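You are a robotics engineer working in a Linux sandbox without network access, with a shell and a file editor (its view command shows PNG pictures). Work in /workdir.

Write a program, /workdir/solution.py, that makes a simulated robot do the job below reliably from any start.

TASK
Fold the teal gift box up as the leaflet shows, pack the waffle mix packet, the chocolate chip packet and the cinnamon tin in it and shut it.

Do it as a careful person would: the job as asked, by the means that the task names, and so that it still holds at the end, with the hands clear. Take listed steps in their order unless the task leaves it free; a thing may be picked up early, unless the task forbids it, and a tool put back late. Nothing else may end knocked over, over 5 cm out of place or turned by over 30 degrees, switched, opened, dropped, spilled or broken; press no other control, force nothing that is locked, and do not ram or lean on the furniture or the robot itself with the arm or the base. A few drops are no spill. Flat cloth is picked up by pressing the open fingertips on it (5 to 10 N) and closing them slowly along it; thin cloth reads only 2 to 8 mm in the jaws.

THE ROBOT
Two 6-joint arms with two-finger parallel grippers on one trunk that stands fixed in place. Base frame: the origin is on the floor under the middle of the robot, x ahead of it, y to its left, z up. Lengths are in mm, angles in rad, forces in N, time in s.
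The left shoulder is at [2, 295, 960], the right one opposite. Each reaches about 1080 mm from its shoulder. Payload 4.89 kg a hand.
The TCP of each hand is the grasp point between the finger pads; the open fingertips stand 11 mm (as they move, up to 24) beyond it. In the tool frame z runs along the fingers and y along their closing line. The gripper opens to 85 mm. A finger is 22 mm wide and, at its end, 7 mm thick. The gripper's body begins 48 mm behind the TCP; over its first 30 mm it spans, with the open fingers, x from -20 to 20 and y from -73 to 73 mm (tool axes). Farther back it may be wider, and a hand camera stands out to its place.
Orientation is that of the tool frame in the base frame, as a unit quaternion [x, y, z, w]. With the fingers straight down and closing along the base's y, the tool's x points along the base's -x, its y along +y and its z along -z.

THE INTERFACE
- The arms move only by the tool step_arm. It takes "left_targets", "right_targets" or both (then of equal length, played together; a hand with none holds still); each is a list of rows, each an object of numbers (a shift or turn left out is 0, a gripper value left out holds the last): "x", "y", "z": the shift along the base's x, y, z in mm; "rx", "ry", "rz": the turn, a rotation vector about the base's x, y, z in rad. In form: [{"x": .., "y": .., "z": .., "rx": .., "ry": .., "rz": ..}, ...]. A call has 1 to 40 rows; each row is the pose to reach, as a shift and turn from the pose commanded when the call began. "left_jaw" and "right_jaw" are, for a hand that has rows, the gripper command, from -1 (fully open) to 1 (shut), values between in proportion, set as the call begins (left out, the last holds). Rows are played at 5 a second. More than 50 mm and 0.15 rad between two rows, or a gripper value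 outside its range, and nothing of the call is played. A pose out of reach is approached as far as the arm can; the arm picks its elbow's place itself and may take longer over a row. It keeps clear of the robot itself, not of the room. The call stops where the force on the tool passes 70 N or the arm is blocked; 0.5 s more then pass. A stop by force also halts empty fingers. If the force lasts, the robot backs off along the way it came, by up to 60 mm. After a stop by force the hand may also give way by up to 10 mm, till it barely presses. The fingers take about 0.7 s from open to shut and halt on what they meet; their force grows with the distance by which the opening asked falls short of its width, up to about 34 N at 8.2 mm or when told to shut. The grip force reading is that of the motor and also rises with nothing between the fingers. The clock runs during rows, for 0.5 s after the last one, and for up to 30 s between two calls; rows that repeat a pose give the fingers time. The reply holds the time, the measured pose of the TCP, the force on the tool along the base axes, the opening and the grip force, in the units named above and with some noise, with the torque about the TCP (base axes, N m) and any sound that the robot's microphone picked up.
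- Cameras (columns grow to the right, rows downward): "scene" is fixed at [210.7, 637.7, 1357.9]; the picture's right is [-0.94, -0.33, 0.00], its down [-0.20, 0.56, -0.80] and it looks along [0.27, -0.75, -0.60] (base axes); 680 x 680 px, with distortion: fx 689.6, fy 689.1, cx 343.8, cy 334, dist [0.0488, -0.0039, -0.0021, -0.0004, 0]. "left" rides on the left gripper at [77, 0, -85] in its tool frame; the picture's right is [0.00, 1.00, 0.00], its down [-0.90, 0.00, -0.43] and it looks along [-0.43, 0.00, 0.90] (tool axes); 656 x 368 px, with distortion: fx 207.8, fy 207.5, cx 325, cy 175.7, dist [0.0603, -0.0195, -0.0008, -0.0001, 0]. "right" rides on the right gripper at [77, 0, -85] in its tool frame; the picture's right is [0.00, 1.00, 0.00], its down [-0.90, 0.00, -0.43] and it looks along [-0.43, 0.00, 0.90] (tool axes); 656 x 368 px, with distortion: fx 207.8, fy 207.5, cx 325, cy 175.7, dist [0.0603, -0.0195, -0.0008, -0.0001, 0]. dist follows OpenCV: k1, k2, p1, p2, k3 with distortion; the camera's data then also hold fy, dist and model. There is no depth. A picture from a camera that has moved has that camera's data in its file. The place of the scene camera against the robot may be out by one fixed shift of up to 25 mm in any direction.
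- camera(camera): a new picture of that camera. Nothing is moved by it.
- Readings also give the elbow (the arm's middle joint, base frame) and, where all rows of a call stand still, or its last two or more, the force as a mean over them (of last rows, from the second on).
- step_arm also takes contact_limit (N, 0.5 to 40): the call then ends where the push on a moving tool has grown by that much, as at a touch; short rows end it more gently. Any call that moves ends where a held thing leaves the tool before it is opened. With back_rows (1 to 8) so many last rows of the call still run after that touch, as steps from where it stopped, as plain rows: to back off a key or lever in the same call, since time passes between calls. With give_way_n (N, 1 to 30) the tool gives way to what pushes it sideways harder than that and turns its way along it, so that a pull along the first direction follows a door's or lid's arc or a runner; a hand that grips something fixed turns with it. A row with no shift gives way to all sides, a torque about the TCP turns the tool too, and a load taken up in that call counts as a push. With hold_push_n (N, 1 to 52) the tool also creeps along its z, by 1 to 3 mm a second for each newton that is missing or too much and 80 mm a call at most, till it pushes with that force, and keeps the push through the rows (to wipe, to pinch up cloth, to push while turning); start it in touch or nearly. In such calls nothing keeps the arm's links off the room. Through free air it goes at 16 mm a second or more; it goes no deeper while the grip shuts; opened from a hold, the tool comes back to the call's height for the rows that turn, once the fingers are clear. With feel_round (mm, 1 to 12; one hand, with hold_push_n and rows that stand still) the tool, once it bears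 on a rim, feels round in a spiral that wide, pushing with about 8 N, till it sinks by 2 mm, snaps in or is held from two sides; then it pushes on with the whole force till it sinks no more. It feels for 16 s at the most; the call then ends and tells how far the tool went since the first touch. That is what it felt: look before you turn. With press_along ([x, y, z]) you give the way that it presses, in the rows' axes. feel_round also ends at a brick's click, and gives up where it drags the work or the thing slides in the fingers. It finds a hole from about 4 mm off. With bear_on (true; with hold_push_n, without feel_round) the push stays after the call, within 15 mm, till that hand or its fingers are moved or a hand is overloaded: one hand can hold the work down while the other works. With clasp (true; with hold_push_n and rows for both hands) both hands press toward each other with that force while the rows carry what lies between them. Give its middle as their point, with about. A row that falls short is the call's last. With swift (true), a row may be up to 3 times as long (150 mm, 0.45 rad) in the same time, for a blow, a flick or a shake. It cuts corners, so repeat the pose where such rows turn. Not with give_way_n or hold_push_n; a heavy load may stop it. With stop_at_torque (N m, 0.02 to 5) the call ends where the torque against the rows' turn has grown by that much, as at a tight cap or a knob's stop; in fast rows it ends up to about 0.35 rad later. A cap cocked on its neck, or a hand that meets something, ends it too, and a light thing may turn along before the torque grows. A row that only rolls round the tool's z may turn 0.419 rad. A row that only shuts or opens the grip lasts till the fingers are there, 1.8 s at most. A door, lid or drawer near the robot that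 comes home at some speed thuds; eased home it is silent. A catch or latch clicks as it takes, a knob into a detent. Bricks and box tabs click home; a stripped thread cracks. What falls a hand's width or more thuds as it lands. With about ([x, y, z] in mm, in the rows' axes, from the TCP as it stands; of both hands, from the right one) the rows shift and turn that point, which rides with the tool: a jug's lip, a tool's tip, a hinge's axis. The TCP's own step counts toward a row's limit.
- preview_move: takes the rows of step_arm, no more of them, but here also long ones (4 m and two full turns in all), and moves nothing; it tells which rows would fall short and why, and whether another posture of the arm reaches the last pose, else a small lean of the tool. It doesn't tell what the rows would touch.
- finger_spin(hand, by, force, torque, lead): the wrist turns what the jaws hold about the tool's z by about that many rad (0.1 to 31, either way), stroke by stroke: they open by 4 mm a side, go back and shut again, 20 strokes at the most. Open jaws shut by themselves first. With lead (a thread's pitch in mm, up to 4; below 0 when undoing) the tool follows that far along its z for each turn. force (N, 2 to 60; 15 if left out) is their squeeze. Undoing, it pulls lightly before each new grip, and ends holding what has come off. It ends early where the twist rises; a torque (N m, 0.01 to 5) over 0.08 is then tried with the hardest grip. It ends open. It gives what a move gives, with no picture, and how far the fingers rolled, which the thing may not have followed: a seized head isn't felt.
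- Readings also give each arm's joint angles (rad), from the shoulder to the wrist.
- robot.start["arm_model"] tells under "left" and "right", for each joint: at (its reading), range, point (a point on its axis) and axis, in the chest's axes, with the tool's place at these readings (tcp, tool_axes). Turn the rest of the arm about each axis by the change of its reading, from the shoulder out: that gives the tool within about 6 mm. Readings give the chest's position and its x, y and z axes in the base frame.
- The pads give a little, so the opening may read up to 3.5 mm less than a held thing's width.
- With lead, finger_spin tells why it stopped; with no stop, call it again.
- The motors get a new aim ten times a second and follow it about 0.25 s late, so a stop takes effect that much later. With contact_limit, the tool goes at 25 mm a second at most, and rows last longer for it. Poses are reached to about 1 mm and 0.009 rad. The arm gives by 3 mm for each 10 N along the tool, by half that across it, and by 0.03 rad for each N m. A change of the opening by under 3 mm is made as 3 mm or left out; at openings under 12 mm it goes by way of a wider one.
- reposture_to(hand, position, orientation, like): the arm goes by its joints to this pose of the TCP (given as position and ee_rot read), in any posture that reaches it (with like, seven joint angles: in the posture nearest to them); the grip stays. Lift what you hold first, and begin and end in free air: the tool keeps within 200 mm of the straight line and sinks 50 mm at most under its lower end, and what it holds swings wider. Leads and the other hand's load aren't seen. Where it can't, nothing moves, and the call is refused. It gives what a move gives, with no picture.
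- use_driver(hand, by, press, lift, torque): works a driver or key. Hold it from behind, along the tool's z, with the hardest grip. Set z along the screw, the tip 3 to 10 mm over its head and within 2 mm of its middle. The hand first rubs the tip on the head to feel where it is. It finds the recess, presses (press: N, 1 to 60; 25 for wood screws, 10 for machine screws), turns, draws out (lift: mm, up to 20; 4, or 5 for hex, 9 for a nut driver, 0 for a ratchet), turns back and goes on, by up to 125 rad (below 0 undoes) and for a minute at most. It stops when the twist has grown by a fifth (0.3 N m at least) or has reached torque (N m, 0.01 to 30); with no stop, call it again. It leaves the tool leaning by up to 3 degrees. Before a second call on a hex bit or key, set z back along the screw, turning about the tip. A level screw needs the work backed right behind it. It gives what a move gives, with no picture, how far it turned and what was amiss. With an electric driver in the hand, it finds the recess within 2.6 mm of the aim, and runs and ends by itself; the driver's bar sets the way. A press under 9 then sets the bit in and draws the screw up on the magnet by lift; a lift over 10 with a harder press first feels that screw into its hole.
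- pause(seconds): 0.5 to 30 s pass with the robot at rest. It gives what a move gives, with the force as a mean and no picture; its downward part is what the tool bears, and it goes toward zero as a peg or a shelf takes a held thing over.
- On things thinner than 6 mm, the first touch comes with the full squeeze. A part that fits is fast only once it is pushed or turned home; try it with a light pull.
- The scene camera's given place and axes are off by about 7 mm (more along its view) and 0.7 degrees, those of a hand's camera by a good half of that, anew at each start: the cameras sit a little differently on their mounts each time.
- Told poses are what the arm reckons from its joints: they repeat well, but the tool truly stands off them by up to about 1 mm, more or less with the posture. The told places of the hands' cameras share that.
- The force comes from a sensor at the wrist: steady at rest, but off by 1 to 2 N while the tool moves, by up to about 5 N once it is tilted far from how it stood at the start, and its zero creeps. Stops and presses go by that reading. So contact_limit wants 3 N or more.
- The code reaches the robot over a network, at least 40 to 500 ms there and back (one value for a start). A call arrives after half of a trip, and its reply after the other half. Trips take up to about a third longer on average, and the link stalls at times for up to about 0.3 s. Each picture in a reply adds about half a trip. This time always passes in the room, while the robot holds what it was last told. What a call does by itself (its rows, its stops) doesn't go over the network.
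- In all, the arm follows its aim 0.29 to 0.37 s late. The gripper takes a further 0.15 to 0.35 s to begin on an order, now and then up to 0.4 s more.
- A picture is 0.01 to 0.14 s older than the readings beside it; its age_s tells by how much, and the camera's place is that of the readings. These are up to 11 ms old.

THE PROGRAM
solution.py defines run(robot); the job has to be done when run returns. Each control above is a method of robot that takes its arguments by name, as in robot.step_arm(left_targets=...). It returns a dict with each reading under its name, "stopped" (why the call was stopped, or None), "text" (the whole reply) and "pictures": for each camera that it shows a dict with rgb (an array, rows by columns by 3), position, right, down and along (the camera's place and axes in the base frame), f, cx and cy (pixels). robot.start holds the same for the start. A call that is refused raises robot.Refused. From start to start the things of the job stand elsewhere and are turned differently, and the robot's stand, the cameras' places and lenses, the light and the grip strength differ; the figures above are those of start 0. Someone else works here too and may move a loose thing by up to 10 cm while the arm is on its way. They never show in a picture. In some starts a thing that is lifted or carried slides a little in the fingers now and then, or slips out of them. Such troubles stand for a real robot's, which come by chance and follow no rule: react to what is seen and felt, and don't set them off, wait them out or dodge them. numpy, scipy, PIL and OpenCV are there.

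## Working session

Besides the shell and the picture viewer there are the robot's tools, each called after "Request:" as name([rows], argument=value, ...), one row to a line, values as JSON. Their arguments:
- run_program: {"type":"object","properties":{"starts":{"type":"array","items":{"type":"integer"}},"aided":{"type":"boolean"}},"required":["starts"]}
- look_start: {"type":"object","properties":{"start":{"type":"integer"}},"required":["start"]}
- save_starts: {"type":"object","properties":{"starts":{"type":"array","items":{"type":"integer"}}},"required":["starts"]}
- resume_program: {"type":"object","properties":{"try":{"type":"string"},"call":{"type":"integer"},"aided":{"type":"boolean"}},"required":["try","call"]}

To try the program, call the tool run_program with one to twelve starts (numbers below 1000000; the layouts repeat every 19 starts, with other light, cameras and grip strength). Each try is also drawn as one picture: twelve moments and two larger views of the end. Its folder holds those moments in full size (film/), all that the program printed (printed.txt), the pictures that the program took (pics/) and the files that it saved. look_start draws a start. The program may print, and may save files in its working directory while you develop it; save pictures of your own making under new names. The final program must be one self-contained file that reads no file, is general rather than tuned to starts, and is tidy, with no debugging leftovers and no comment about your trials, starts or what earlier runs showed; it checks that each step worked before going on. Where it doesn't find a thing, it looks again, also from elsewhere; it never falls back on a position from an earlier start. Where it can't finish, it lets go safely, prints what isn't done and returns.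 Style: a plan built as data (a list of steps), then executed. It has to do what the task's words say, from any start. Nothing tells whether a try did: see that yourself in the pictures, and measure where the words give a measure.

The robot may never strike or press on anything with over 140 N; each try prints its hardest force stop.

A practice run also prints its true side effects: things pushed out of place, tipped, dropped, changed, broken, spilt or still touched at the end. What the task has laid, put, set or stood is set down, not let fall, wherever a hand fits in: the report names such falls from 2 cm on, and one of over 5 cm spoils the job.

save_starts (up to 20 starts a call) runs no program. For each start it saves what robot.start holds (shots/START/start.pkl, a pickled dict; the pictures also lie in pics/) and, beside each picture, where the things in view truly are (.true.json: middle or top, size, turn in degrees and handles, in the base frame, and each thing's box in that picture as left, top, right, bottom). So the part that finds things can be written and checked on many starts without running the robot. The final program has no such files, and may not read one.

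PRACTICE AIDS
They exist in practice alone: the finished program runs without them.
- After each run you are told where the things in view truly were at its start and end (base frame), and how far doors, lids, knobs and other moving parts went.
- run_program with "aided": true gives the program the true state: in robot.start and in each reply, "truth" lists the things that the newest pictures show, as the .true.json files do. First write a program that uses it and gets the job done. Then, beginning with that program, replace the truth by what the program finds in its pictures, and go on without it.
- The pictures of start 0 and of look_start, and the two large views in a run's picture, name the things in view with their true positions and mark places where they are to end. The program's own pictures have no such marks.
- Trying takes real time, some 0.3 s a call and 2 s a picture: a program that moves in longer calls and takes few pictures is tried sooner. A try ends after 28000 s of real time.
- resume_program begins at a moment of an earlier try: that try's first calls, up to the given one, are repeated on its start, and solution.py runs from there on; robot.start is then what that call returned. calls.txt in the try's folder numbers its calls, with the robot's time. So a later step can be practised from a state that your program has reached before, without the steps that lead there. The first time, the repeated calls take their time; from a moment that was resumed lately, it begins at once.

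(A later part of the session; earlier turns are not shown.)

```bash
cd /workdir; cat dev/p2_scene.py dev/p3_hands.py
```

```text
# ---------------------------------------------------------------- the things on the table

class Grid:
    """Square cells on a level plane; rows go along x and columns along y."""

    def __init__(self, low, high, step):
        self.low, self.step = vec(*low), step
        axes = (np.arange(a, b, step) for a, b in zip(low, high))
        self.xy = np.stack(np.meshgrid(*axes, indexing='ij'), -1).astype(float)

    def points(self, z):
        return np.dstack([self.xy, np.full(self.xy.shape[:2], z)])

    def shown(self, view, z):
        """The cells that a view shows."""
        coarse = view.shows(self.points(z)[::3, ::3]).astype(np.uint8)
        return cv2.erode(cv2.resize(coarse, self.xy.shape[1::-1]), np.ones((3, 3))) > 0

    def cover(self, outlines):
        """The cells inside any of some outlines."""
        mask = np.zeros(self.xy.shape[:2], np.uint8)
        for outline in outlines:
            cells = (np.asarray(outline)[:, :2] - self.low) / self.step
            cv2.fillPoly(mask, [np.round(cells[:, ::-1] * 16).astype(np.int32)], 1, shift=4)
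        return mask > 0

    def room(self, mask):
        """For each cell, the distance to the nearest one outside the mask."""
        return cv2.distanceTransform(np.pad(mask, 1).astype(np.uint8), cv2.DIST_L2,
                                     5)[1:-1, 1:-1] * self.step

    def peak(self, values):
        cell = np.unravel_index(np.argmax(values), values.shape)
        return float(values[cell]), self.xy[cell]


REACHED = (140, -560), (920, 620)     # the part of the table that the hands can work on
SHOULDER = vec(2, 295)                # the left one, from above


def stencil(step, radius):
    return Grid([-(radius // step) * step] * 2, [radius + 0.1] * 2, step)


def placed(points, place, heading):
    """Points of a thing's own plane in the base frame's x and y."""
    return np.asarray(points, float)[:, :2] @ turn(Z, heading)[:2, :2].T + place[:2]


def blank_outlines(place, heading):
    return [placed(panel.outline, place, heading) for panel in PANELS]


def find_blank(views, z):
    """Roughly where the flat blank lies, or None."""
    grid = Grid(*REACHED, 5)
    votes, seen = 0, 0
    for view in views:
        shown = grid.shown(view, z)
        votes = votes + shown * (2 * tealness(view.colours(grid.points(z))) - 1)
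        seen = seen + shown
    votes = (votes / np.maximum(seen, 1)).astype(np.float32)
    found = []
    for heading in range(-180, 180, 4):
        shape = stencil(5, 290).cover(blank_outlines(vec(0, 0), heading)).astype(np.float32)
        match = cv2.filter2D(votes, -1, shape / shape.sum(), borderType=cv2.BORDER_CONSTANT)
        found.append((*grid.peak(match), heading))
    score, place, heading = max(found, key=lambda entry: entry[0])
    return flat_box(*place, z, heading) if score > 0.55 else None


Item = namedtuple('Item', 'name length width height channels')
WAFFLE = Item('waffle mix packet', 80, 44, 18, (0.3, 0.7, -1))
CHOCOLATE = Item('chocolate chip packet', 70, 36, 17, (1, -1, 0))
TIN = Item('cinnamon tin', 40, 40, 17, (0, 0, -1))
ITEMS = (CHOCOLATE, WAFFLE, TIN)     # the most distinct one first
SURE = 0.36                          # the contrast from which a close view is trusted

Sighting = namedtuple('Sighting', 'place heading score')


def rim_probes(item):
    """Stretches of points on an item's rim, and of points on the white within it."""
    if item is TIN:
        angles = np.arange(0, 360, 7.5).reshape(8, 6)
        around = np.stack([cos(angles), sin(angles)], -1)
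        return 23 * around, 16.5 * around
    share = np.linspace(0.05, 0.95, 10)

    def frame(a, b):
        stretches = [[(sign * a * s, side * b) for s in share]
                     for sign in (1, -1) for side in (1, -1)]
        return np.array(stretches + [[(sign * a, b * (2 * s - 1)) for s in share]
                                     for sign in (1, -1)])

    a, b = item.length / 2, item.width / 2
    return frame(a - 1.5, b - 1.2), frame(a - 8.5, b - 8)


def rim_signal(item, colours):
    """High on the item's rim and low on its label."""
    return np.log(colours + 6) @ np.array(item.channels, np.float32)


def weakest(contrasts):
    return np.sort(contrasts, axis=0)[:2].mean(axis=0)


def find_item(item, view, z, grid, allowed=True):
    """The best match for an item that rests at height z, at a cell of the grid."""
    top = z + item.height
    colours = view.colours(grid.points(top))
    signal = rim_signal(item, colours)
    allowed = (allowed & (grid.room(grid.shown(view, top)) > item.width / 2)
               & (grid.room(tealness(cv2.blur(colours, (3, 3))) < 0.9) > item.width / 2 - 7))
    rims, labels = rim_probes(item)
    radius = int(item.length / 1.6 / grid.step) + 2
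    best = Sighting(vec(0, 0), 0, -1)
    for heading in [0] if item is TIN else range(0, 180, 9):
        contrasts = []
        for rim, label in zip(rims, labels):
            kernel = np.zeros((2 * radius + 1,) * 2, np.float32)
            for points, weight in ((rim, 1), (label, -1)):
                cells = np.round(placed(points, vec(0, 0), heading) / grid.step).astype(int)
                np.add.at(kernel, tuple((cells + radius).T), weight / len(points))
            contrasts.append(cv2.filter2D(signal, -1, kernel))
        score, place = grid.peak(np.where(allowed, weakest(contrasts), -1))
        if score > best.score:
            best = Sighting(place, heading, score)
    return sharpen(item, view, top, best) if best.score > 0 else best


def sharpen(item, view, top, sighting):
    """Refines a sighting to a fraction of a millimetre."""
    probes = np.array(rim_probes(item))
    heights = np.full(probes.shape[:3], float(top))
    if item is TIN:     # its white side shows too, so the near rim is probed at its foot
        heights[0] -= item.height * (probes[0] @ (view.place()[0][:2] - sighting.place) > 0)

    def contrasts(pose):
        points = np.column_stack([placed(probes.reshape(-1, 2), pose, pose[2]), heights.ravel()])
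        rim, label = rim_signal(item, view.colours(points[None])).reshape(probes.shape[:3]).mean(axis=2)
        return rim - label if view.shows(points).mean() > 0.9 else np.full(len(rim), -1.0)

    moves = np.array(np.meshgrid(*[(0, -1, 1)] * 3)).reshape(3, -1).T * (1, 1, item is not TIN)
    pose = vec(*sighting.place, sighting.heading)
    for step in (1.5, 1.5, 1, 0.5):
        pose = max(pose + step * moves,
                   key=lambda trial: np.sqrt(np.maximum(contrasts(trial), 0)).sum())
    return Sighting(pose[:2], pose[2], float(weakest(contrasts(pose))))


def rectangle(u_low, u_high, v_low, v_high):
    return [(u_low, v_low), (u_high, v_low), (u_high, v_high), (u_low, v_high)]


def footprint(item, place, heading, margin=0):
    a, b = item.length / 2 + margin, item.width / 2 + margin
    if item is TIN:
        return placed([(a * cos(k), a * sin(k)) for k in range(0, 360, 30)], place, 0)
    return placed(rectangle(-a, a, -b, b), place, heading)


def table_edge(layers, start):
    """Going down from row start, the row at which the wood ends all along it."""
    step = layers[:, :-4] - layers[:, 4:]
    change = np.abs(step[..., 0] - step[..., 2]) + 0.2 * np.abs(step[..., 1])
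    strength = np.zeros(start)
    for row in range(start):
        known = change[:, row][np.isfinite(change[:, row])]
        if len(known) > 30:
            strength[row] = np.quantile(known, 0.25)
    row = np.flatnonzero(strength >= min(0.6 * strength.max(), 0.12))[-1]
    table_edge.log.append(vec(strength[max(row - 4, 0):row + 1].max(), strength.max(), strength[row + 3:].max(initial=0)) * 10)  #DEV
    return row + 1


table_edge.log = []  #DEV
class Table:
    """The table's near and right edge, and what stands on it besides the things of the job."""

    def __init__(self, views, box):
        self.grid = grid = Grid(*REACHED, 4)
        x, y = grid.xy[..., 0], grid.xy[..., 1]
        apart = grid.room(~grid.cover(blank_outlines(vec(box['x'], box['y']), box['heading'])))
        layers = np.array([np.log(cv2.blur(view.colours(grid.points(box['z'])), (2, 2)) + 6)
                           for view in views])
        layers[~np.array([grid.shown(view, box['z']) & (apart > 5) for view in views])] = np.nan

        row, column = ((vec(box['x'], box['y']) - grid.low) / grid.step).astype(int)
        row = table_edge(layers[:, :, max(column - 35, 0):column + 110], row)
        column = table_edge(layers[:, row + 3:row + 95].swapaxes(1, 2), column)
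        self.near, self.right = grid.xy[row, column]
        self.top = (x > self.near) & (y > self.right)

        bare = self.bare_wood(views, layers, self.top & (apart < 120))
        other = (~bare & (apart > 6) & self.top).astype(np.uint8)
        other = cv2.morphologyEx(other, cv2.MORPH_CLOSE, np.ones((2, 2)))
        cv2.fillPoly(other, cv2.findContours(other, cv2.RETR_EXTERNAL, cv2.CHAIN_APPROX_NONE)[0], 1)
        self.large = cv2.morphologyEx(other, cv2.MORPH_OPEN, np.ones((17, 17))) > 0
        self.clear = (bare | (apart < 8)) & self.top & ~self.large
        beside = self.large & (x < self.near + 340) & (y > box['y'])
        self.left = y[beside].min(initial=REACHED[1][1])

    @staticmethod
    def bare_wood(views, layers, around):
        """The cells that look like those around the blank, each in its brightest view."""
        tint = np.full(layers.shape[1:], -9.0)
        for view, layer in zip(views, layers):
            wood = layers[[other.mount is view.mount for other in views]][:, around].reshape(-1, 3)
            layer = layer - np.median(wood[wood[:, 1] >= np.nanmedian(wood[:, 1])], axis=0)
            brighter = layer[..., 1] > tint[..., 1]
            tint[brighter] = layer[brighter]
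        warmth = tint[..., 0] - tint[..., 2]
        return (warmth > -0.2) & (warmth < 0.45) & (tint[..., 1] > -0.8)

    def far(self, low, high):
        """How far ahead the table is free between two values of y."""
        x, y = self.grid.xy[..., 0], self.grid.xy[..., 1]
        strip = (y > max(low, self.right + 30)) & (y < min(high, self.left - 20))
        return x[self.large & strip & (x > self.near + 340)].min(initial=REACHED[1][0])

    def stations(self):
        """Where the box is to stand for its front wall, for its back wall, and for the rest."""
        y = min(max(20, self.right + 205), self.left - 230)
        far = self.far(y - 110, y + 110)
        x = min(max(self.near + 145, 440), far - 300)
        last_y = max(min(y, self.left - 270, 0), self.right + 150)
        last_x = max(min(self.far(last_y - 130, last_y + 130) - 210, 475), x)
        return vec(x, y), vec(min(x, max(far - 345, 348)), y), vec(last_x, last_y)

    def slide(self, box, goal):
        """Places and headings by which the flat blank gets to goal, clear of the large things."""
        start, heading = vec(box['x'], box['y']), wrap(box['heading'])
        count = int(max(np.linalg.norm(goal - start) / 20, abs(heading) / 5)) + 2
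        middle, way = vec(50, 0, 0)[None], []
        for share in np.linspace(0, 1, count + 1)[1:]:
            turned = heading * (1 - share)
            place = (placed(middle, start, heading) * (1 - share) + placed(middle, goal, 0) * share
                     - placed(middle, vec(0, 0), turned))[0]
            for _ in range(30):
                corners = placed(CORNERS, place, turned)
                tip = corners[corners[:, 0].argmax()]
                excess = vec(tip[0] + 22 - self.far(tip[1] - 100, tip[1] + 100),
                             corners[:, 1].max() + 10 - self.left)
                place = place - np.clip(excess, 0, 5)
            way.append((place, turned))
        return way + [(goal, 0)]

    def needed(self, box):
        """The cells over which the box and the fingertips will pass."""
        first, second, last = self.stations()
        start, outlines = (vec(box['x'], box['y']), box['heading']), []
        for place, heading in [start, *self.slide(box, first), (second, 0)]:
            outlines += blank_outlines(place, heading)
            outlines.append(placed(rectangle(-95, 95, -180, 180), place, heading))
        outlines += [placed(rectangle(-150, -100, -75, 75), first, 0),
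                     placed(rectangle(250, 330, -75, 75), second, 0),
                     placed(rectangle(-25, 25, -245, 245), last, 0),
                     placed(rectangle(-130, 170, -170, 170), last, 0)]
        outlines += [placed(rectangle(-60, 60, -212, 212), place, 0)
                     for place in np.linspace(second, last, 8)]
        return self.grid.cover(outlines)

    def parking(self, item, sightings, needed):
        """Places and headings for an item, the best first: out of the way, with room to grip."""
        grid, start = self.grid, sightings[item].place
        prints = {other: footprint(other, *seen[:2], 14) for other, seen in sightings.items()}
        clear = (self.clear | grid.cover(prints.values())) & ~self.large
        others = grid.cover(footprint(other, *seen[:2]) for other, seen in sightings.items()
                            if other is not item)
        free = grid.room(clear & self.top & ~needed & ~others)
        roomy = grid.room((clear | ~self.top) & ~others)
        from_shoulder = np.linalg.norm(np.abs(grid.xy) - SHOULDER, axis=-1)
        options = []
        for heading in (0, 90):
            shape = stencil(grid.step, 60)
            body = shape.cover([footprint(item, vec(0, 0), heading)]).astype(np.uint8)
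            reach = item.width / 2 + 16
            jaws = shape.cover([placed(rectangle(-11, 11, -reach, reach), vec(0, 0), heading)])
            margin = np.minimum(cv2.erode(free, body), cv2.erode(roomy, jaws.astype(np.uint8)))
            merits = np.minimum(margin, 22) - 0.012 * np.linalg.norm(grid.xy - start, axis=-1)
            usable = (margin > 0) & (grid.xy[..., 0] > 330) & (from_shoulder > 400)
            for _ in range(4):
                if usable.any():
                    merit, place = grid.peak(np.where(usable, merits, -99))
                    options.append((merit, place, heading))
                    usable &= np.linalg.norm(grid.xy - place, axis=-1) > 80
        Table.merit = [round(option[0]) for option in sorted(options, key=lambda option: -option[0])]  #DEV
        return [option[1:] for option in sorted(options, key=lambda option: -option[0])]


# ---------------------------------------------------------------- moving the hands

Pose = namedtuple('Pose', 'place axes')
DOWN = np.diag([-1.0, 1.0, -1.0])
SHUT, OPEN = 0, 85
CAMERA = vec(77, 0, -85)     # in the tool frame


def attitude(pitch=0, lean=0, roll=0):
    """Tool axes in a hand's own frame, in which v points to that hand's side.

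    The wrist leans toward +u by pitch and outward by lean. With roll 0 the jaws close along v
    and the camera is toward -u; with roll -90 they close along u and the camera is outside.
    """
    return turn(X, -lean) @ turn(Y, pitch) @ turn(Z, roll) @ DOWN


def tips(gap=SHUT):
    """The point midway between the fingertips, in the tool frame."""
    return vec(0, 0, tip_depth(gap))


def pad(axes, toward, gap):
    """The tip of the inner face of the finger that lies in a direction, in the tool frame."""
    return vec(0, np.sign(axes[:, 1] @ toward) * gap / 2, tip_depth(gap))


def shifted(pose, shift):
    return Pose(pose.place + shift, pose.axes)


def drawn_back(pose, distance):
    return shifted(pose, -distance * pose.axes[:, 2])


def rotation_between(start, end):
    return Rotation.from_matrix(end.axes @ start.axes.T).as_rotvec()


def rows_needed(start, end, step):
    """How many rows of at most step mm and 0.13 rad lead from one pose to another."""
    return max(1, int(np.ceil(max(np.linalg.norm(end.place - start.place) / step,
                                  np.linalg.norm(rotation_between(start, end)) / 0.13))))


def rows_between(start, end, count):
    twist = rotation_between(start, end)
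    return [Pose(start.place + share * (end.place - start.place),
                 Rotation.from_rotvec(share * twist).as_matrix() @ start.axes)
            for share in np.linspace(0, 1, count + 1)[1:]]


def rows_through(start, poses, step):
    return [row for a, b in zip([start, *poses], poses)
            for row in rows_between(a, b, rows_needed(a, b, step))]


def move_together(paths, step):
    """Takes both hands gently through their poses, in step with each other.

    Returns whether they got to the end without meeting anything.
    """
    legs = {hand: list(zip([hand.aim, *poses], poses)) for hand, poses in paths.items()}
    counts = np.max([[rows_needed(*leg, step) for leg in own] for own in legs.values()], axis=0)
    rows = {hand: [row for leg, count in zip(own, counts) for row in rows_between(*leg, count)]
            for hand, own in legs.items()}
    for first in range(0, counts.sum(), 40):
        targets = {}
        for hand in paths:
            targets.update(hand.targets(rows[hand][first:first + 40]))
        reply = hand.job.reply = hand.job.robot.step_arm(**targets, contact_limit=12)
        hand.job.note('together', first, counts.sum(), reply['stopped'], *[(h.where(), h.force()) for h in paths])  #DEV
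        failed = reply['stopped'] or 'out of reach' in reply['text']
        for hand in paths:
            hand.aim = hand.pose() if failed else rows[hand][first:first + 40][-1]
        if failed:
            return False
    return True


class Hand:
    """One arm. Its own frame is the box frame, mirrored for the right hand."""

    def __init__(self, job, sign):
        self.job, self.sign, self.name = job, sign, SIDES[sign]
        self.mirror = np.diag([1.0, sign, 1.0])
        self.mount = np.zeros(6)
        self.aim = self.pose()
        self.holding = None

    @property
    def other(self):
        return self.job.hands[-self.sign]

    # readings

    def reading(self, name):
        return np.array(self.job.reply[f'{self.name}_{name}'], float)

    def pose(self):
        return Pose(self.reading('position'), Rotation.from_quat(self.reading('ee_rot')).as_matrix())

    def gap(self):
        return float(self.reading('finger_gap'))

    def force(self):
        """The force on the tool in the hand's own frame."""
        steady = f'{self.name}_mean force' in self.job.reply
        return self.reading('mean force' if steady else 'ft_force') @ self.frame()

    def balls(self, pose=None, gap=None):
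        pose = pose or self.pose()
        balls = gripper_balls(np.clip(self.gap() if gap is None else gap, SHUT, OPEN))
        return np.column_stack([balls[:, :3] @ pose.axes.T + pose.place, balls[:, 3]])

    def view(self):
        picture = self.job.robot.camera(camera=self.name)['pictures'][self.name]
        return View(picture, self.mount, np.vstack([self.balls(), self.other.balls()]))

    # poses

    def frame(self):
        return box_frame(self.job.box)[1] @ self.mirror

    def at(self, point, axes, offset=tips()):
        """The pose that puts a point of the tool at a point of the hand's own frame."""
        origin, frame = box_frame(self.job.box)[0], self.frame()
        return Pose(origin + frame @ (np.asarray(point, float) - axes @ offset),
                    frame @ axes @ self.mirror)

    def over(self, place, axes, offset=tips()):
        """The pose that puts a point of the tool at a place in the base frame."""
        return Pose(place - self.mirror @ axes @ offset, self.mirror @ axes @ self.mirror)

    def where(self, offset=tips()):
        """Where a point of the tool is, in the hand's own frame."""
        place, axes = self.pose()
        return (place + axes @ self.mirror @ offset - box_frame(self.job.box)[0]) @ self.frame()

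    def by(self, *shift):
        """The commanded pose, shifted in the hand's own frame."""
        return shifted(self.aim, self.frame() @ vec(*shift))

    def swung(self, pose, point, rotation):
        """A pose turned about a point, both the point and the turn being in the own frame."""
        frame = self.frame()
        centre, rotation = box_frame(self.job.box)[0] + frame @ point, frame @ rotation @ frame.T
        return Pose(centre + rotation @ (pose.place - centre), rotation @ pose.axes)

    # motion

    def targets(self, rows):
        return {f'{self.name}_targets': [
            dict(zip(('x', 'y', 'z', 'rx', 'ry', 'rz'),
                     map(float, [*(row.place - self.aim.place), *rotation_between(self.aim, row)])))
            for row in rows]}

    def play(self, rows, gap, options):
        """One call of the arm. Returns why it stopped early, or None."""
        if gap is not None:
            options = {**options, f'{self.name}_jaw': float(1 - gap / 42.5)}
        reply = self.job.reply = self.job.robot.step_arm(**self.targets(rows), **options)
        self.job.clicks += reply['text'].count('click')
        self.job.told(self, reply, rows, options)  #DEV
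        pose, short = self.pose(), 'out of reach' in reply['text']
        load = pose.axes.T @ self.reading('ft_force')
        astray = np.linalg.norm(load) < 3 and np.linalg.norm(pose.place - rows[-1].place) > 1.6
        if reply['stopped'] and "row's line" in reply['text']:
            way = unit(rows[-1].place - self.aim.place)
            self.aim = shifted(self.aim, way * (way @ (pose.place - self.aim.place)))
        elif reply['stopped'] or short or astray:
            self.aim = pose
        elif 'hold_push_n' in options:
            self.aim = shifted(pose, -pose.axes @ (load * (0.15, 0.15, 0.3)))
        else:
            self.aim = rows[-1]
        if np.linalg.norm(pose.place - rows[-1].place) > 6 and short:
            raise Trouble(f'the {self.name} hand could not reach its aim')
        return reply['text'] if reply['stopped'] else None

    def move(self, *poses, step=40, gap=None, **options):
        """Moves through poses. With a contact_limit, returns whether it touched something."""
        rows = rows_through(self.aim, poses, step)
        for _ in range(30):
            stop = self.play(rows[:40], gap, options)
            if stop is None:
                rows = rows[40:]
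            elif 'changed by as much' in stop:
                return True
            elif 'left the tool' in stop:
                require(self.holding not in ITEMS, f'the {self.name} hand lost what it held')
                reached = np.argmin([np.linalg.norm(row.place - self.aim.place) for row in rows[:40]])
                rows = rows[reached:]
            else:
                raise Trouble(f'the {self.name} hand met something')
            if not rows:
                return False
            rows = rows_through(self.aim, rows, 45)
        raise Trouble(f'the {self.name} hand keeps stopping')

    def reaches(self, *poses):
        return 'short by' not in self.job.robot.preview_move(**self.targets(poses))['text']

    def lift_to(self, height):
        """Goes straight up, if need be, till the fingertips are this high above the table."""
        missing = height - self.where()[2]
        if missing > 3:
            self.move(self.by(0, 0, missing))

    def stay(self, rows=2, **options):
        self.move(*[self.aim] * rows, **options)

    def grip(self, gap):
        self.stay(1, gap=gap)

    def feel(self, pose, force=3, step=1.5):
        """Moves slowly toward a pose till it touches something."""
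        if not self.move(pose, step=step, contact_limit=force):
            raise Trouble(f'the {self.name} hand felt nothing where it should have')

    def bear_down(self, force):
        """Presses down, and goes on pressing while the other hand works."""
        self.stay(4, hold_push_n=force, bear_on=True, press_along=[0, 0, -1])
```

```bash
cd /workdir; cat dev/p4_setup.py
```

```text
# ---------------------------------------------------------------- looking about

TABLE_HEIGHT = 740     # a first guess; the pictures and a touch settle it


class Job:
    """The robot, and all that is known about the work."""

    def __init__(self, robot):
        self.robot, self.reply = robot, robot.start
        self.hands = {sign: Hand(self, sign) for sign in SIDES}
        self.box = flat_box(0, 0, TABLE_HEIGHT, 0)
        self.table = None
        self.sightings = {}
        self.latched = set()
        self.clicks = 0

    def place(self):
        return vec(self.box['x'], self.box['y'])

    def free_height(self):
        """The height above the table from which the fingertips are clear of the box."""
        return 130 if self.box['back wall'] < 10 else 250


def stand_by(hand, *places):
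    """Takes a hand out of the way of the other one, which is to work at some places."""
    job = hand.job
    aside = max([400] + [hand.sign * place[1] + 300 for place in places])
    rest = hand.over(vec(480, aside * hand.sign, job.box['z'] + 260), attitude(0, 0, -90))
    short = hand.sign * (rest.place[1] - hand.aim.place[1])
    if short > 20 or hand.aim.place[2] < rest.place[2] - 60:
        hand.lift_to(job.free_height())
        hand.move(rest)


def view_from(hand, x, y, height, roll=-90, tilt=0):
    """A picture with the camera at a place in the base frame, this high above the table."""
    axes = turn(Z, roll) @ attitude(tilt)
    pose = hand.over(vec(x, y, hand.job.box['z'] + height), axes, CAMERA)
    hand.lift_to(hand.job.free_height())
    hand.move(pose, pose, gap=OPEN)
    return hand.view()


def scan(job, height, shift=0):
    """Pictures of the whole work area."""
    views = []
    for hand in job.hands.values():
        stand_by(hand.other)
        views += [view_from(hand, 480 + shift, hand.sign * (y + shift), height)
                  for y in (60, 230, 400)]
    return views


def survey(job):
    """Finds the blank, the table and the items, and calibrates the cameras on the blank."""
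    views = scan(job, 300)
    box = find_blank(views, job.box['z'])
    if box is None:
        views += scan(job, 420, 40)
        box = find_blank(views, job.box['z'])
    require(box, 'the flat box was not found')
    x, y = placed([(50, 0)], vec(box['x'], box['y']), box['heading'])[0]
    for hand in job.hands.values():
        stand_by(hand.other)
        views += [view_from(hand, x - 30, y, 280, 0, 12),
                  view_from(hand, x, y - 30 * hand.sign, 280, 90, 12)]
    mounts = [hand.mount for hand in job.hands.values()]
    fit = fit_box(views, box, dict(x=20, y=20, z=20, heading=5), (14, 10, 6, 4, 3), mounts)
    require(fit.share > 0.75, 'the pictures of the flat box do not agree')
    job.box = fit.box
    job.table = Table(views, job.box)
    guesses = [guess_item(job, item, views)[0] for item in ITEMS]

    job.box['z'] = feel_height(job, hand, guesses) - CARD
    job.box = fit_box(views, job.box, dict(x=20, y=20, heading=5), (8, 4, 3), mounts).box
    job.table = Table(views, job.box)
    job.sightings = {}
    for item in ITEMS:
        job.sightings[item] = search_item(job, item, views)
    job.surveyed(views)  #DEV


def feel_height(job, hand, sightings):
    """Touches the blank where no item lies."""
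    def room(spot):
        place = placed([spot], job.place(), job.box['heading'])[0]
        return min(place[0] - 230, *(np.linalg.norm(place - seen.place) for seen in sightings))

    spot = placed([max([(0, 0), (85, 0), (50, 50), (50, -50), (150, 0)], key=room)],
                  job.place(), job.box['heading'])[0]
    at = [hand.over(vec(*spot, job.box['z'] + height), attitude()) for height in (130, 40, 20, -20)]
    hand.move(*at[:3], gap=SHUT)
    hand.feel(at[3])
    height = hand.pose().place[2] - tip_depth(SHUT)
    hand.lift_to(130)
    return height


def unclaimed(job, item, grid):
    """The cells at which no other item is known to lie."""
    return ~grid.cover(footprint(other, *seen[:2], 8) for other, seen in job.sightings.items()
                       if other is not item and ITEMS.index(other) < ITEMS.index(item))


def guess_item(job, item, views):
    """Where an item may be by each of some views, the likeliest place first."""
    grid, table = Grid(*REACHED, 3), job.table
    open_top = table.grid.room(table.large) < 16
    open_top = cv2.resize((open_top & table.top).astype(np.uint8), grid.xy.shape[1::-1]) > 0
    allowed = open_top & unclaimed(job, item, grid)
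    return sorted((find_item(item, view, job.box['z'], grid, allowed) for view in views),
                  key=lambda seen: -seen.score)


def look_for(job, item, view, place, radius, least=SURE):
    """The item's sighting near a place, or None."""
    grid = Grid(place - radius - 60, place + radius + 60, 2)
    near = np.linalg.norm(grid.xy - place, axis=-1) < radius
    seen = find_item(item, view, job.box['z'] + 1, grid, near & unclaimed(job, item, grid))
    job.saw(item, seen)  #DEV
    return seen if seen.score > least else None


def look_down_at(job, item, place, height):
    hand = job.hands[1 if place[1] > 0 else -1]
    stand_by(hand.other)
    height = max(height, job.free_height() + 110)
    view = view_from(hand, np.clip(place[0], 380, 680), place[1] + 0.12 * height * hand.sign, height)
    return look_for(job, item, view, place, 130)


def search_item(job, item, views=()):
    """Finds an item in the given pictures or in new ones, and confirms a doubtful find."""
    for height, shift in ((0, 0), (360, -50), (420, 70)):
        views = scan(job, height, shift) if height else views
        guesses = guess_item(job, item, views)
        for guess in guesses[:3]:
            job.saw(item, guess)  #DEV
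            if guess.score > SURE + 0.08:
                return guess
            seen = guess.score > 0.1 and look_down_at(job, item, guess.place, 240)
            if seen:
                return seen
    raise Trouble(f'the {item.name} was not found')


def find_again(job, item):
    return look_down_at(job, item, job.sightings[item].place, 300) or search_item(job, item)


# ---------------------------------------------------------------- handling the items

GRASP_TILT = -18     # the wrist leans toward the camera's side, and so away from the open lid
CARRY = 34           # how high an item is carried over the table
SQUEEZE = 4          # how far the opening asked lies under an item's width


def grasp_pose(hand, item, place, roll, lift=0):
    """The pose in which a hand holds an item whose underside is lift above the table."""
    return hand.over(vec(*place, hand.job.box['z'] + 7 + lift),
                     turn(Z, roll) @ attitude(GRASP_TILT), tips(item.width))


def rolls_for(hand, item, heading):
    """The rolls at which a hand's jaws close across an item."""
    if item is TIN:
        return range(-135, 46, 15)
    return [roll for roll in wrap(heading * hand.sign, 180) + vec(-180, 0) if -145 < roll < 55]


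def crowding(job, hand, item, pose):
    """How far the open gripper would cut into the room that other things need."""
    balls = hand.balls(pose, item.width + 20)
    rotations, shifts = panel_frames(job.box)
    card = np.einsum('nij,nj->ni', rotations[EDGE_OWNER], EDGE_PLACE) + shifts[EDGE_OWNER]
    things = [card[card[:, 2] > job.box['z'] + 6]]
    cells = job.table.grid.points(job.box['z'] + 8)
    things.append(cells[job.table.large | job.table.grid.cover(
        footprint(other, *seen[:2]) for other, seen in job.sightings.items() if other is not item)])
    things = np.vstack(things)
    things = things[np.linalg.norm(things[:, :2] - pose.place[:2], axis=1) < 200]
    gaps = np.linalg.norm(things[:, None] - balls[:, :3], axis=-1) - balls[:, 3]
    return max(0, 6 - gaps.min(initial=6))


def choose_grasp(job, item, seen, also=None):
    """The hand and roll for taking an item, or None; also is a place that it must reach too."""
    places = [seen.place] + ([also[0]] if also else [])
    leftward = np.mean([place[1] for place in places]) - job.box['y']
    options = []
    for hand in job.hands.values():
        for roll in rolls_for(hand, item, seen.heading):
            cost = (10 * crowding(job, hand, item, grasp_pose(hand, item, seen.place, roll))
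                    - hand.sign * leftward / 20 + abs(roll + 30) / 20)
            options.append((cost, hand, roll))
    for _, hand, roll in sorted(options, key=lambda option: option[0]):
        stand_by(hand.other, *places)
        pose = grasp_pose(hand, item, seen.place, roll)
        poses = [drawn_back(pose, 110), pose]
        if also:
            parked = grasp_pose(hand, item, also[0], -also[1])
            poses += [parked, drawn_back(parked, 110)]
        if hand.reaches(*poses):
            return hand, roll
    return None


def hover(hand, pose):
    """Brings the open hand to a place from which it sees what it will grip in a pose."""
    above, height = drawn_back(pose, 105), hand.job.free_height()
    if np.linalg.norm(above.place - hand.aim.place) > 30:
        hand.lift_to(height)
        hand.move(shifted(above, Z * (height - 105)))
    hand.move(above, above, gap=OPEN)


def pick(job, item, also=None):
    """Looks at an item from close by and grips it. Returns the hand."""
    for _ in range(5):
        aim = job.sightings[item]
        grasp = choose_grasp(job, item, aim, also)
        require(grasp, f'the {item.name} is out of reach')
        hand, roll = grasp
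        hover(hand, grasp_pose(hand, item, aim.place, roll))
        seen = look_for(job, item, hand.view(), aim.place, 110) or find_again(job, item)
        job.sightings[item] = seen
        turned = 0 if item is TIN else wrap(seen.heading - aim.heading, 180) * hand.sign
        if np.linalg.norm(seen.place - aim.place) < 12 and abs(turned) < 10:
            break
    else:
        raise Trouble(f'the {item.name} does not stay in one place')
    pose = grasp_pose(hand, item, seen.place, roll + turned)
    hover(hand, pose)
    hand.move(drawn_back(pose, 70), drawn_back(pose, 30), step=20, gap=item.width + 20)
    require(not hand.move(pose, step=4, contact_limit=5), f'a finger met the {item.name}')
    hand.stay(2, gap=item.width - SQUEEZE)
    job.note('gripped', item.name, hand.name, round(roll), hand.gap(), hand.reading('gripper_force'))  #DEV
    hand.holding = item
    return hand


def carry(hand, *poses, step=30, **options):
    """Moves a held item. Where it is stays unsure, with a score of 0, till it is seen again."""
    job, item = hand.job, hand.holding
    try:
        touched = hand.move(*poses, step=step, **options)
    finally:
        job.sightings[item] = Sighting(hand.pose().place[:2], job.sightings[item].heading, 0)
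        job.note('carried', hand.gap(), hand.reading('gripper_force'))  #DEV
        if hand.gap() < item.width - SQUEEZE + 1.5:
            hand.holding = None
    require(hand.holding, f'the {item.name} is not in the fingers')
    return touched


def set_down(hand, slack):
    """Lowers a held item till it rests on something, and opens the fingers by slack."""
    item = hand.holding
    hand.move(hand.by(0, 0, 3 - hand.where(tips(item.width))[2]), step=2, contact_limit=3)
    hand.job.note('down', hand.where(tips(item.width)), hand.force(), bool(hand.job.reply['stopped']))  #DEV
    hand.stay(2, gap=item.width + slack)
    hand.holding = None


def in_the_way(job):
    needed = job.table.needed(job.box)
    return [item for item, seen in job.sightings.items()
            if (needed & job.table.grid.cover([footprint(item, *seen[:2], 5)])).any()]


def clear_space(job):
    """Puts aside the items that lie where the box will be worked on."""
    for _ in range(2 * len(ITEMS)):
        if not in_the_way(job):
            return
        item = max(in_the_way(job), key=lambda item: item.length)
        for place, heading in job.table.parking(item, job.sightings, job.table.needed(job.box)):
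            if choose_grasp(job, item, job.sightings[item], (place, heading)):
                break
        else:
            raise Trouble(f'there is no place for the {item.name}')
        hand = pick(job, item, (place, heading))
        carry(hand, hand.by(0, 0, CARRY))
        carry(hand, *(grasp_pose(hand, item, place, -heading, lift) for lift in (CARRY, 9)))
        set_down(hand, 16)
        above = drawn_back(hand.aim, 105)
        hand.move(drawn_back(hand.aim, 30), above, above)
        job.sightings[item] = look_for(job, item, hand.view(), place, 60) or search_item(job, item)


# ---------------------------------------------------------------- laying the blank ready

def look_at_blank(job, hand):
    """Measures the flat blank anew."""
    stand_by(hand.other)
    x, y = placed([(60, 0)], job.place(), job.box['heading'])[0]
    views = [view_from(hand, x, y + 10 * hand.sign, 330, -90, 14)]
    for _ in range(2):
        box = find_blank(views, job.box['z'])
        fit = box and fit_box(views, box, dict(x=20, y=20, heading=5), (14, 8, 4, 3))
        if fit and fit.share > 0.8 and fit.matched > 150:
            job.box = fit.box
            job.fitted('blank', fit)  #DEV
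            return views[0]
        views = scan(job, 330)
    raise Trouble('the flat box was not found again')


def blank_ready(job, slack=1):
    x, y, heading = vec(*job.place() - job.table.stations()[0], wrap(job.box['heading'])) / slack
    return -9 < x < 6 and abs(y) < 10 and abs(heading) < 4


def corner_pose(hand, end, quarters, place, heading, height, margin):
    """A shut finger in the corner between a side flap and the ear at one end of it."""
    half_u, half_v = (7, 11) if quarters % 2 else (11, 7)
    corner = (end * (56.7 + half_u + margin), hand.sign * (140 + half_v + margin))
    return hand.over(vec(*placed([corner], place, heading)[0], hand.job.box['z'] + height),
                     turn(Z, heading * hand.sign + 90 * quarters) @ attitude(0, 2))


def push_blank(job, way):
    """Takes the blank along a way, caged between two fingers that skim the table."""
    start, heading = job.place(), wrap(job.box['heading'])
    paths = {}
    for hand in (job.hands[RIGHT], job.hands[LEFT]):
        end = hand.sign * (1 if heading > 0 else -1)
        quarters = round((-55 - (heading + way[-1][1]) / 2 * hand.sign) / 90)
        paths[hand] = [corner_pose(hand, end, quarters, *leg, 0, 0.7)
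                       for leg in [(start, heading)] + way]
        above = [corner_pose(hand, end, quarters, start, heading, height, 12)
                 for height in (130, 20, 7, -6)]
        hand.lift_to(130)
        hand.move(*above[:3], gap=SHUT)
        hand.feel(above[3])
        paths[hand] = [shifted(pose, Z * hand.where()[2]) for pose in paths[hand]]
    if move_together({hand: poses + poses[-1:] for hand, poses in paths.items()}, 5):
        (job.box['x'], job.box['y']), job.box['heading'] = way[-1]
    for hand in job.hands.values():
        hand.move(hand.by(0, 3, 3), hand.by(0, 6, 130))


def slide_blank(job):
    """Slides and turns the blank till its front wall faces the robot."""
    for _ in range(5):
        view = look_at_blank(job, job.hands[RIGHT])
        for item, seen in job.sightings.items():
            job.sightings[item] = look_for(job, item, view, seen.place, 130) or seen
        if in_the_way(job):
            clear_space(job)
        elif blank_ready(job):
            return
        else:
            push_blank(job, job.table.slide(job.box, job.table.stations()[0]))
```

```bash
cd /workdir; cat dev/p5_fold.py
```

```text
# ---------------------------------------------------------------- holding and measuring the box

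UPRIGHT = attitude(0, 0, -90)
PINCHED = ('front wall', 'side wall', 'lid')     # what a hand holds between its jaws


def release(hand):
    """Lets go of the box, and lifts the fingers out of it."""
    if hand.holding in PINCHED:
        hand.grip(48)
    if hand.holding:
        hand.move(hand.by(0, 0, 30), hand.by(0, 0, 100))
    hand.holding = None


def lookout(hand, u=10):
    """The pose above and beside the box in which a free hand waits and watches."""
    return hand.at((u, 235, 320), attitude(0, 30, -90), CAMERA)


def withdraw(hand):
    release(hand)
    if np.linalg.norm(hand.aim.place - lookout(hand).place) > 5:
        u, v, _ = hand.where()
        hand.lift_to(hand.job.free_height() if u > 20 and v < 190 else 110)
        hand.move(lookout(hand), lookout(hand), gap=OPEN)


def withdraw_both(job):
    for hand in sorted(job.hands.values(), key=lambda hand: hand.where()[1]):
        withdraw(hand)


def loose_creases(job):
    """The creases that no locked side wall holds in place."""
    locked = [SIDES[side] for side in job.latched] + (['front', 'back'] if job.latched else [])
    return [name for name in CREASES if 'lid' in name or name.split()[0] not in locked]


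def look(job, *creases):
    """Measures the box with the free hands' cameras; the creases named may have any angle.

    If the box isn't as expected, it looks again from elsewhere and searches more widely.
    """
    hands = [hand for hand in job.hands.values() if not hand.holding]
    views = []
    for shift in (0, -60, 60):
        for hand in hands:
            withdraw(hand)
            if shift:
                hand.move(*[lookout(hand, shift)] * 2)
            views.append(hand.view())
        likeness, box = Likeness(views, job.box), job.box
        if shift:
            creases = loose_creases(job)
            for span in (120, 30, 8):
                offsets = np.linspace(-span, span, 13)
                box = likeness.search(box, dict(x=box['x'] + offsets, y=box['y'] + offsets,
                                                heading=box['heading'] + offsets / 4), 2)
        options = {name: range(-40, 91, 5) if name == 'lid' else range(-10, 136, 5)
                   for name in creases}
        leeway = dict(x=5, y=5, heading=3, **dict.fromkeys(CREASES, 2))
        leeway.update(dict.fromkeys(('front wall', 'back wall', 'lid', *creases), 8))
        fit = fit_box(views, likeness.search(box, options, 2), leeway)
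        job.fitted(' '.join(hand.name for hand in hands), fit, views)  #DEV
        if fit.share > 0.7:
            job.box = fit.box
            return
    raise Trouble('the box does not look as it should')


def look_unheld(job, *creases):
    withdraw_both(job)
    look(job, *creases)


def press_on(hand, what, u, v, axes, gap, force):
    """Holds the box down with the fingertips on a panel that lies flat."""
    poses = [hand.at((u, v, z), axes, tips(gap)) for z in (150, 26, 13, 8, -6)]
    hand.move(*poses[:4], gap=gap)
    hand.feel(poses[4])
    hand.bear_down(force)
    hand.holding = what


def pinch(hand, what):
    hand.stay(2, gap=SHUT)
    hand.holding = what
    hand.job.note('pinched', what, hand.gap(), hand.reading('gripper_force'), hand.force())  #DEV


def front_wall_grip(hand, angle=90):
    return hand.at(vec(-HALF_U, 50, 0) + 24 * rise(180 - angle), attitude(angle - 90, 0, -90))


def hold_front_wall(hand, angle=90):
    """Holds the box by its front wall, and that wall at an angle."""
    if hand.holding != 'front wall':
        look_unheld(hand.job)
        pose, out = front_wall_grip(hand, angle), -hand.frame()[:, 0]
        hand.move(*(shifted(pose, 6 * out + z * Z) for z in (110, 45)), gap=50)
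        hand.move(shifted(pose, 4 * out + 10 * Z), pose, step=20)
        pinch(hand, 'front wall')
    hand.move(front_wall_grip(hand, angle))
    hand.job.box['front wall'] = angle


def tilt_box(holder, edge, angles):
    """Rolls the box, held by its front wall, about an edge on the holder's side."""
    holder.move(*(holder.swung(front_wall_grip(holder), vec(0, *edge), turn(X, -angle))
                  for angle in angles))


def bring_box(hand, place):
    """Slides the box by its front wall to a place, square to the robot."""
    hold_front_wall(hand)
    lifted = hand.by(0, 0, 1.5)
    hand.job.box.update(x=place[0], y=place[1], heading=0)
    goal = front_wall_grip(hand)
    hand.move(lifted, shifted(goal, 1.5 * Z), goal, step=12)


# ---------------------------------------------------------------- the front and the back wall

OVERFOLD = 146     # from here these two walls spring back to nearly upright


def springs_back_to(angle):
    """About where a crease comes to rest after it was bent this far."""
    return max(0, 0.6 * (angle - 14))


def lift_front_edge(hand):
    """Presses a fingertip against the front wall's edge and swings it up by friction."""
    box, axes, push = hand.job.box, attitude(1, 0, -90), 6
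    face, first = tips() + 7 * np.sign(axes[0, 1]) * Y, box['front wall']
    edge = -HALF_U - WALL * cos(first)

    def finger(u, z):
        return hand.at((u, 30, z), axes, face)

    def swing(angles):
        """Follows the edge round the crease, and returns how much push is then missing."""
        hand.move(*(finger(u + WALL * (cos(first) - cos(angle)),
                           z + WALL * (sin(angle) - sin(first))) for angle in angles))
        return push - (idle - hand.force()) @ rise(-angles[-1])

    hand.move(*(finger(edge - 11, z) for z in (150, 26, 11, 5)), gap=SHUT)
    hand.feel(finger(edge - 11, -5))
    z, idle = hand.where(face)[2], hand.force() * X
    hand.feel(finger(edge + 7, z), 4, 1.2)
    u = hand.where(face)[0] + 1.5
    for _ in range(8):
        missing = swing([first] * 3)
        if missing < 1:
            break
        u += min(1.7, missing / 3 + 0.3)
    hand.job.note('edge', u - edge, hand.where(face), idle, hand.force())  #DEV
    for angle in np.arange(first, 46, 12):
        missing = swing(angle + vec(3, 6, 9, 12, 12))
        hand.job.note('  lift', angle + 12, missing, hand.force())  #DEV
        box['front wall'] = max(first, springs_back_to(angle + (12 if missing < 4 else 3)))
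        if missing >= 4:
            break
        u += np.clip(missing / 3, -1, 1)
    hand.move(hand.by(-20, 0, 25), hand.by(-20, 30, 90))


def overfold_front_wall(hand):
    """Sweeps the front wall well past upright with the inner face of an open finger."""
    def finger(point, pitch, lean=0):
        axes = attitude(pitch, lean, -90)
        return hand.at(point, axes, pad(axes, -X, OPEN))

    def against(angle):
        along, outward = rise(180 - angle), rise(270 - angle)
        return finger(vec(-HALF_U, 50, 1) + np.interp(angle, (10, 40), (50, 45)) * along + outward,
                      np.interp(angle, (60, 130), (-25, -5)), np.interp(angle, (30, 90), (0, 25)))

    first = np.clip(hand.job.box['front wall'] - 14, 8, 25)
    hand.move(*(finger((u, 50, z), -25) for u, z in ((-125, 130), (-132, 45), (-123, 9))), gap=OPEN)
    hand.move(*map(against, np.linspace(first, OVERFOLD, 24)), against(OVERFOLD))
    hand.move(*map(against, np.linspace(OVERFOLD, 55, 11)))
    hand.move(hand.by(0, 10, 90))
    hand.job.box['front wall'] = 78


def raise_front_wall(job):
    for side in (RIGHT, RIGHT, RIGHT, LEFT):
        hand = job.hands[side]
        look_unheld(job)
        if job.box['front wall'] < 14 and not blank_ready(job, 3):
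            slide_blank(job)
            look_unheld(job)
        press_on(hand.other, 'floor', 22, 35, attitude(), OPEN, 40)
        if job.box['front wall'] < 14:
            lift_front_edge(hand)
        if job.box['front wall'] >= 14:
            overfold_front_wall(hand)
            return look(job, 'front wall')
    raise Trouble('its edge did not come up')


def on_lid(wall, lid, along, behind=0):
    """A point along the lid from its crease, at these angles of the back wall and the lid."""
    return (vec(HALF_U, 0, CARD / 2) + WALL * rise(wall) + along * rise(wall + lid)
            + behind * rise(wall + lid - 90))


def lid_grip(hand, wall, lid, along, twist=0):
    return hand.at(on_lid(wall, lid, along) + 50 * Y, attitude(90 - wall - lid + twist, 0, -90))


def scoop_lid(hand):
    """Gets a finger under the tuck flap of the tilted box, lifts it and grips flap and lid."""
    axes = attitude(30, 0, -90)

    def finger(point):
        return hand.at(point + 50 * Y, axes, pad(axes, X, OPEN))

    hand.move(finger(vec(220, 20, 200)), finger(vec(270, 0, 120)), gap=OPEN)
    tilt_box(hand.other, (137.5, 3.3), (3, 6, 9, 12, 14))
    hand.move(finger(vec(288, 0, 55)), finger(vec(283, 0, 22)), step=20)
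    hand.move(finger(vec(270, 0, 10)), finger(vec(257, 0, 8)), step=10)
    tilt_box(hand.other, (137.5, 3.3), (10, 6, 3, 0))
    hand.move(*(finger(on_lid(0.3 * angle, 0.7 * angle, 162, 1)
                       - np.interp(angle, (15, 60), (38, 48)) * rise(60))
                for angle in np.linspace(15, 57, 12)))
    pose, behind = lid_grip(hand, 16, 44, 92), hand.frame() @ rise(-30)
    for gap, short in ((50, 8), (20, 4), (8, 0)):
        hand.move(*[drawn_back(shifted(pose, -behind * gap / 2), short)] * 2, gap=gap)
    hand.move(*[pose] * 4, gap=SHUT)
    hand.holding = 'lid'
    hand.job.box.update({'back wall': 16, 'lid': 44})


def seize_lid(hand):
    """Comes over the end of the raised tuck flap and grips flap and lid together."""
    wall, lid = hand.job.box['back wall'], hand.job.box['lid']
    hand.move(lid_grip(hand, wall, lid, 200), lid_grip(hand, wall, lid, 110), gap=OPEN)
    hand.move(*[lid_grip(hand, wall, lid, 100)] * 3, gap=13)
    hand.move(lid_grip(hand, wall, lid, 92), step=2, contact_limit=3)
    pinch(hand, 'lid')


def raise_back_wall(job):
    """Overfolds the back wall, with the lid for a handle."""
    hand, holder = job.hands[RIGHT], job.hands[LEFT]
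    if job.box['back wall'] + job.box['lid'] < 40:
        bring_box(holder, job.table.stations()[1])
        scoop_lid(hand)
        release(holder)
        job.box['front wall'] = 78
        press_on(holder, 'side flap', 0, 178, attitude(0, 10, -90), 70, 30)
    else:
        press_on(holder, 'side flap', 0, 178, attitude(0, 10, -90), 70, 30)
        seize_lid(hand)
    wall, lid = job.box['back wall'], job.box['lid']
    hand.move(*(lid_grip(hand, wall + (90 - wall) * share,
                         lid * np.interp(share, (0, 0.46, 1), (1, 0.23, 0)), 91)
                for share in np.linspace(0, 1, 14)))
    job.box.update({'back wall': 90, 'lid': 0})
    hand.stay(4, hold_push_n=6)
    along = hand.where()[2] - on_lid(90, 0, 0)[2] + 1
    job.note('lid held at', along, hand.force())  #DEV
    require(82 < along < 102, 'the lid is not in the fingers')
    # With the lid drawn taut, a twist backward makes its crease buckle toward the floor panel.
    hand.move(*(lid_grip(hand, 90, 0, along + 2, twist) for twist in (0, 6, 12, 18, 18)))
    hand.move(*(lid_grip(hand, wall, lid, along, twist)
                for wall, lid, twist in np.linspace((96, -15, 14), (151, -33, 6), 14)))
    job.note('swept', hand.gap(), hand.force())  #DEV
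    hand.stay(15)
    hand.move(*(lid_grip(hand, *angles, along) for angles in np.linspace((151, -33), (80, 22), 12)))
    hand.move(lid_grip(hand, 82, 3, along), step=10)
    hand.grip(OPEN)
    release(hand)
    job.box.update({'back wall': 75, 'lid': 0})
    look(job, 'back wall', 'lid')


def is_centred(job, slack=1):
    return (np.linalg.norm(job.place() - job.table.stations()[2]) < 12 * slack
            and abs(job.box['heading']) < 4 * slack)


def centre_box(job):
    bring_box(job.hands[RIGHT], job.table.stations()[2])
    look(job)


# ---------------------------------------------------------------- the ears and the side walls

def fold_ear(job, side, end):
    """Sweeps an ear inward, low down, so that its wall isn't pushed over."""
    hand, name = job.hands[side], f'{SIDES[side]} {end} ear'
    hold_front_wall(hand.other, 84)
    sign, wall = (1 if end == 'back' else -1), job.box[f'{end} wall']
    pitches, leans, low = {'back': ((16, 2, -20, -24), (38, 15), 11),
                           'front': ((-8, -2, 8, 14), (18, 12), 16)}[end]
    up, inward = (rise(angle) * (sign, 1, 1) for angle in (wall, wall + 90))

    def finger(angle, clearance=0):
        along = cos(angle) * Y + sin(angle) * inward
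        behind = sin(angle) * Y - cos(angle) * inward
        axes = attitude(np.interp(angle, (0, 25, 80, 130), pitches),
                        np.interp(angle, (70, 130), leans), -90)
        height = low + 10 * max(0, sin(angle))
        point = (vec(sign * HALF_U, EAR_V, 1) + 35 * along + height * up
                 + (np.abs(behind @ axes) @ (9, 8, 0) + 1 + clearance) * behind)
        return hand.at((*point[:2], height), axes)

    first = np.clip(job.box[name] - 10, -10, 40)
    hand.move(hand.at((0, 200, 150), attitude(0, 30, -90)), drawn_back(finger(first, 12), 100),
              finger(first, 12), gap=SHUT)
    hand.move(*map(finger, np.linspace(first, 165, 18)))
    hand.move(*map(finger, np.linspace(165, 70, 9)), drawn_back(finger(70, 4), 110))
    hand.move(hand.by(0, 60, 30))
    job.box[name] = 87
    look(job, name)


def press_ears(hand):
    """Bears on the slanted tops of two ears, which pulls the front and back wall upright."""
    def fingers(z, gap):
        return hand.at((0, 89, z), UPRIGHT, tips(gap))

    hand.move(hand.at((-25, 89, 110), UPRIGHT), gap=76)
    hand.holding = 'ears'
    for _ in range(3):
        hand.move(fingers(70, 76), fingers(70, 76), gap=76)
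        hand.move(fingers(55, 76), step=1.5, contact_limit=3)
        for gap, z in ((62, 58), (48, 55.5), (36, 52.5), (26, 50)):
            hand.move(*[fingers(z, gap)] * 3, gap=gap)
        hand.bear_down(15)
        hand.job.note('ears pressed', hand.where(tips(26)))  #DEV
        if hand.where(tips(26))[2] < 48.5:
            hand.job.box.update({'front wall': 90, 'back wall': 90})
            return
        hand.move(fingers(75, 26))
    raise Trouble('the ears did not go down')


def hold_side_wall(hand):
    if hand.holding != 'side wall':
        look_unheld(hand.job)
        hand.move(*(hand.at((-10, 88.6, z), attitude()) for z in (130, 70, 20)), gap=40)
        pinch(hand, 'side wall')


def swing_side_flap(hand, angles):
    """Leads a shut finger, under the side flap, round the flap's crease."""
    radii = np.interp(angles, (13, 25, 45, 65, 85), (104, 98, 87, 79, 77))
    hand.move(*(hand.at((0, HALF_V + radius * cos(angle), radius * sin(angle)), attitude(0, 45))
                for radius, angle in zip(radii, angles)))


def scoop_side_flap(hand):
    """Gets a finger under the side flap while the other hand tilts the box, and stands it up."""
    holder, level, axes = hand.other, hand.other.aim, attitude(0, 45)

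    def tilt(angles):
        holder.move(*(holder.swung(level, HALF_V * Y, turn(X, -angle)) for angle in angles))

    hand.move(hand.at((0, 231, 130), axes), hand.at((0, 226, 12), axes), gap=SHUT)
    tilt((4, 8, 11))
    hand.move(hand.at((0, 195, 9), axes), hand.at((0, 193, 24), axes), step=12)
    tilt((7, 3, 0))
    swing_side_flap(hand, np.linspace(13, 83, 14))


def stand_side_flap(hand):
    """Stands a side flap upright, with the front and back wall held square beside it."""
    holder, first = hand.other, not hand.job.latched
    if first:
        hold_front_wall(holder)
    else:
        hold_side_wall(holder)
    scoop_side_flap(hand)
    if first:
        swing_side_flap(hand, np.linspace(83, 25, 7))
        hand.move(hand.at((0, 191, 25), attitude(0, 45)))
        release(holder)
        press_ears(holder)
        swing_side_flap(hand, np.linspace(20, 83, 12))


def astride_wall(hand, stages, step=8):
    """Moves the outer fingertip to each v and z in turn, with the hand's lean and opening."""
    for v, z, lean, gap in stages:
        axes = attitude(0, lean)
        hand.move(*[hand.at((0, v, z), axes, pad(axes, Y, gap))] * 2, step=step, gap=gap)


def curl_inner_wall(hand):
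    """One finger backs the outer wall while the other bends the inner wall over."""
    stand_side_flap(hand)
    astride_wall(hand, [(95.8, 64, 45, 22), (93.8, 48, 45, 48)])


def catch_inner_wall(hand):
    """Takes a side wall that is curled over, but has not locked, between the fingers again."""
    job = hand.job
    if job.latched:
        hold_side_wall(hand.other)
    elif job.box[f'{hand.name} outer wall'] < 80:
        press_ears(hand.other)
    astride_wall(hand, [(190, 110, 45, 75), (160, 25, 45, 75)], 40)
    astride_wall(hand, [(120, 30, 45, 75), (93.8, 42, 45, 75), (93.8, 44, 45, 48)])


def press_wall_home(hand):
    """Pushes the doubled wall down with the palm, lightly pinched, till both tabs click."""
    job, slanted = hand.job, attitude(-43)
    hand.move(hand.at((10, 89, 22), attitude(-15)), hand.at((28, 89, 26), slanted))
    hand.grip(5)
    if hand.other.holding == 'ears':
        release(hand.other)
    if FAIL: FAIL.pop(); press_on(hand.other, 'side flap', 0, 178, attitude(0, 25, -90), 70, 30); hand.grip(40); hand.move(hand.at((10, 89, 30), attitude(-15)), hand.at((-10, 89, 110), attitude())); return False  #DEV
    hand.move(hand.at((28, 89, 11), slanted), step=1.5, contact_limit=9)
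    for _ in range(14):
        if job.clicks >= 2 or hand.force()[2] > 50:
            break
        hand.move(hand.by(0, 0, -1.6))
    job.note('home', job.clicks, hand.where(), hand.force())  #DEV
    hand.move(hand.by(0, 0, 4))
    if job.clicks < 2 and not hand.other.holding:     # a loose wall clings to the fingers
        press_on(hand.other, 'side flap', 0, 178, attitude(0, 25, -90), 70, 30)
    hand.grip(40)
    hand.move(hand.at((10, 89, 30), attitude(-15)), hand.at((-10, 89, 110), attitude()))


def fold_side_wall(job, side):
    hand = job.hands[side]
    outer, top, inner = (f'{hand.name} {part}' for part in ('outer wall', 'wall top', 'inner wall'))
    if job.box[top] + job.box[inner] < 45:
        job.clicks = 0
        curl_inner_wall(hand)
    else:
        catch_inner_wall(hand)
    astride_wall(hand, [(92.8, 36, 32, 50), (92.8, 25, 18, 42), (92.8, 17, 8, 26), (93.8, 15, 0, 13)])
    press_wall_home(hand)
    if job.clicks >= 2:
        job.latched.add(side)
        job.box.update({outer: 90, top: 88, inner: 92, 'front wall': 88, 'back wall': 88})
    else:
        job.box.update({outer: 52, top: 33, inner: 73})     # as it springs open
    look(job, 'lid', *([] if side in job.latched else [outer, top, inner]))
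FAIL = []  #DEV
```

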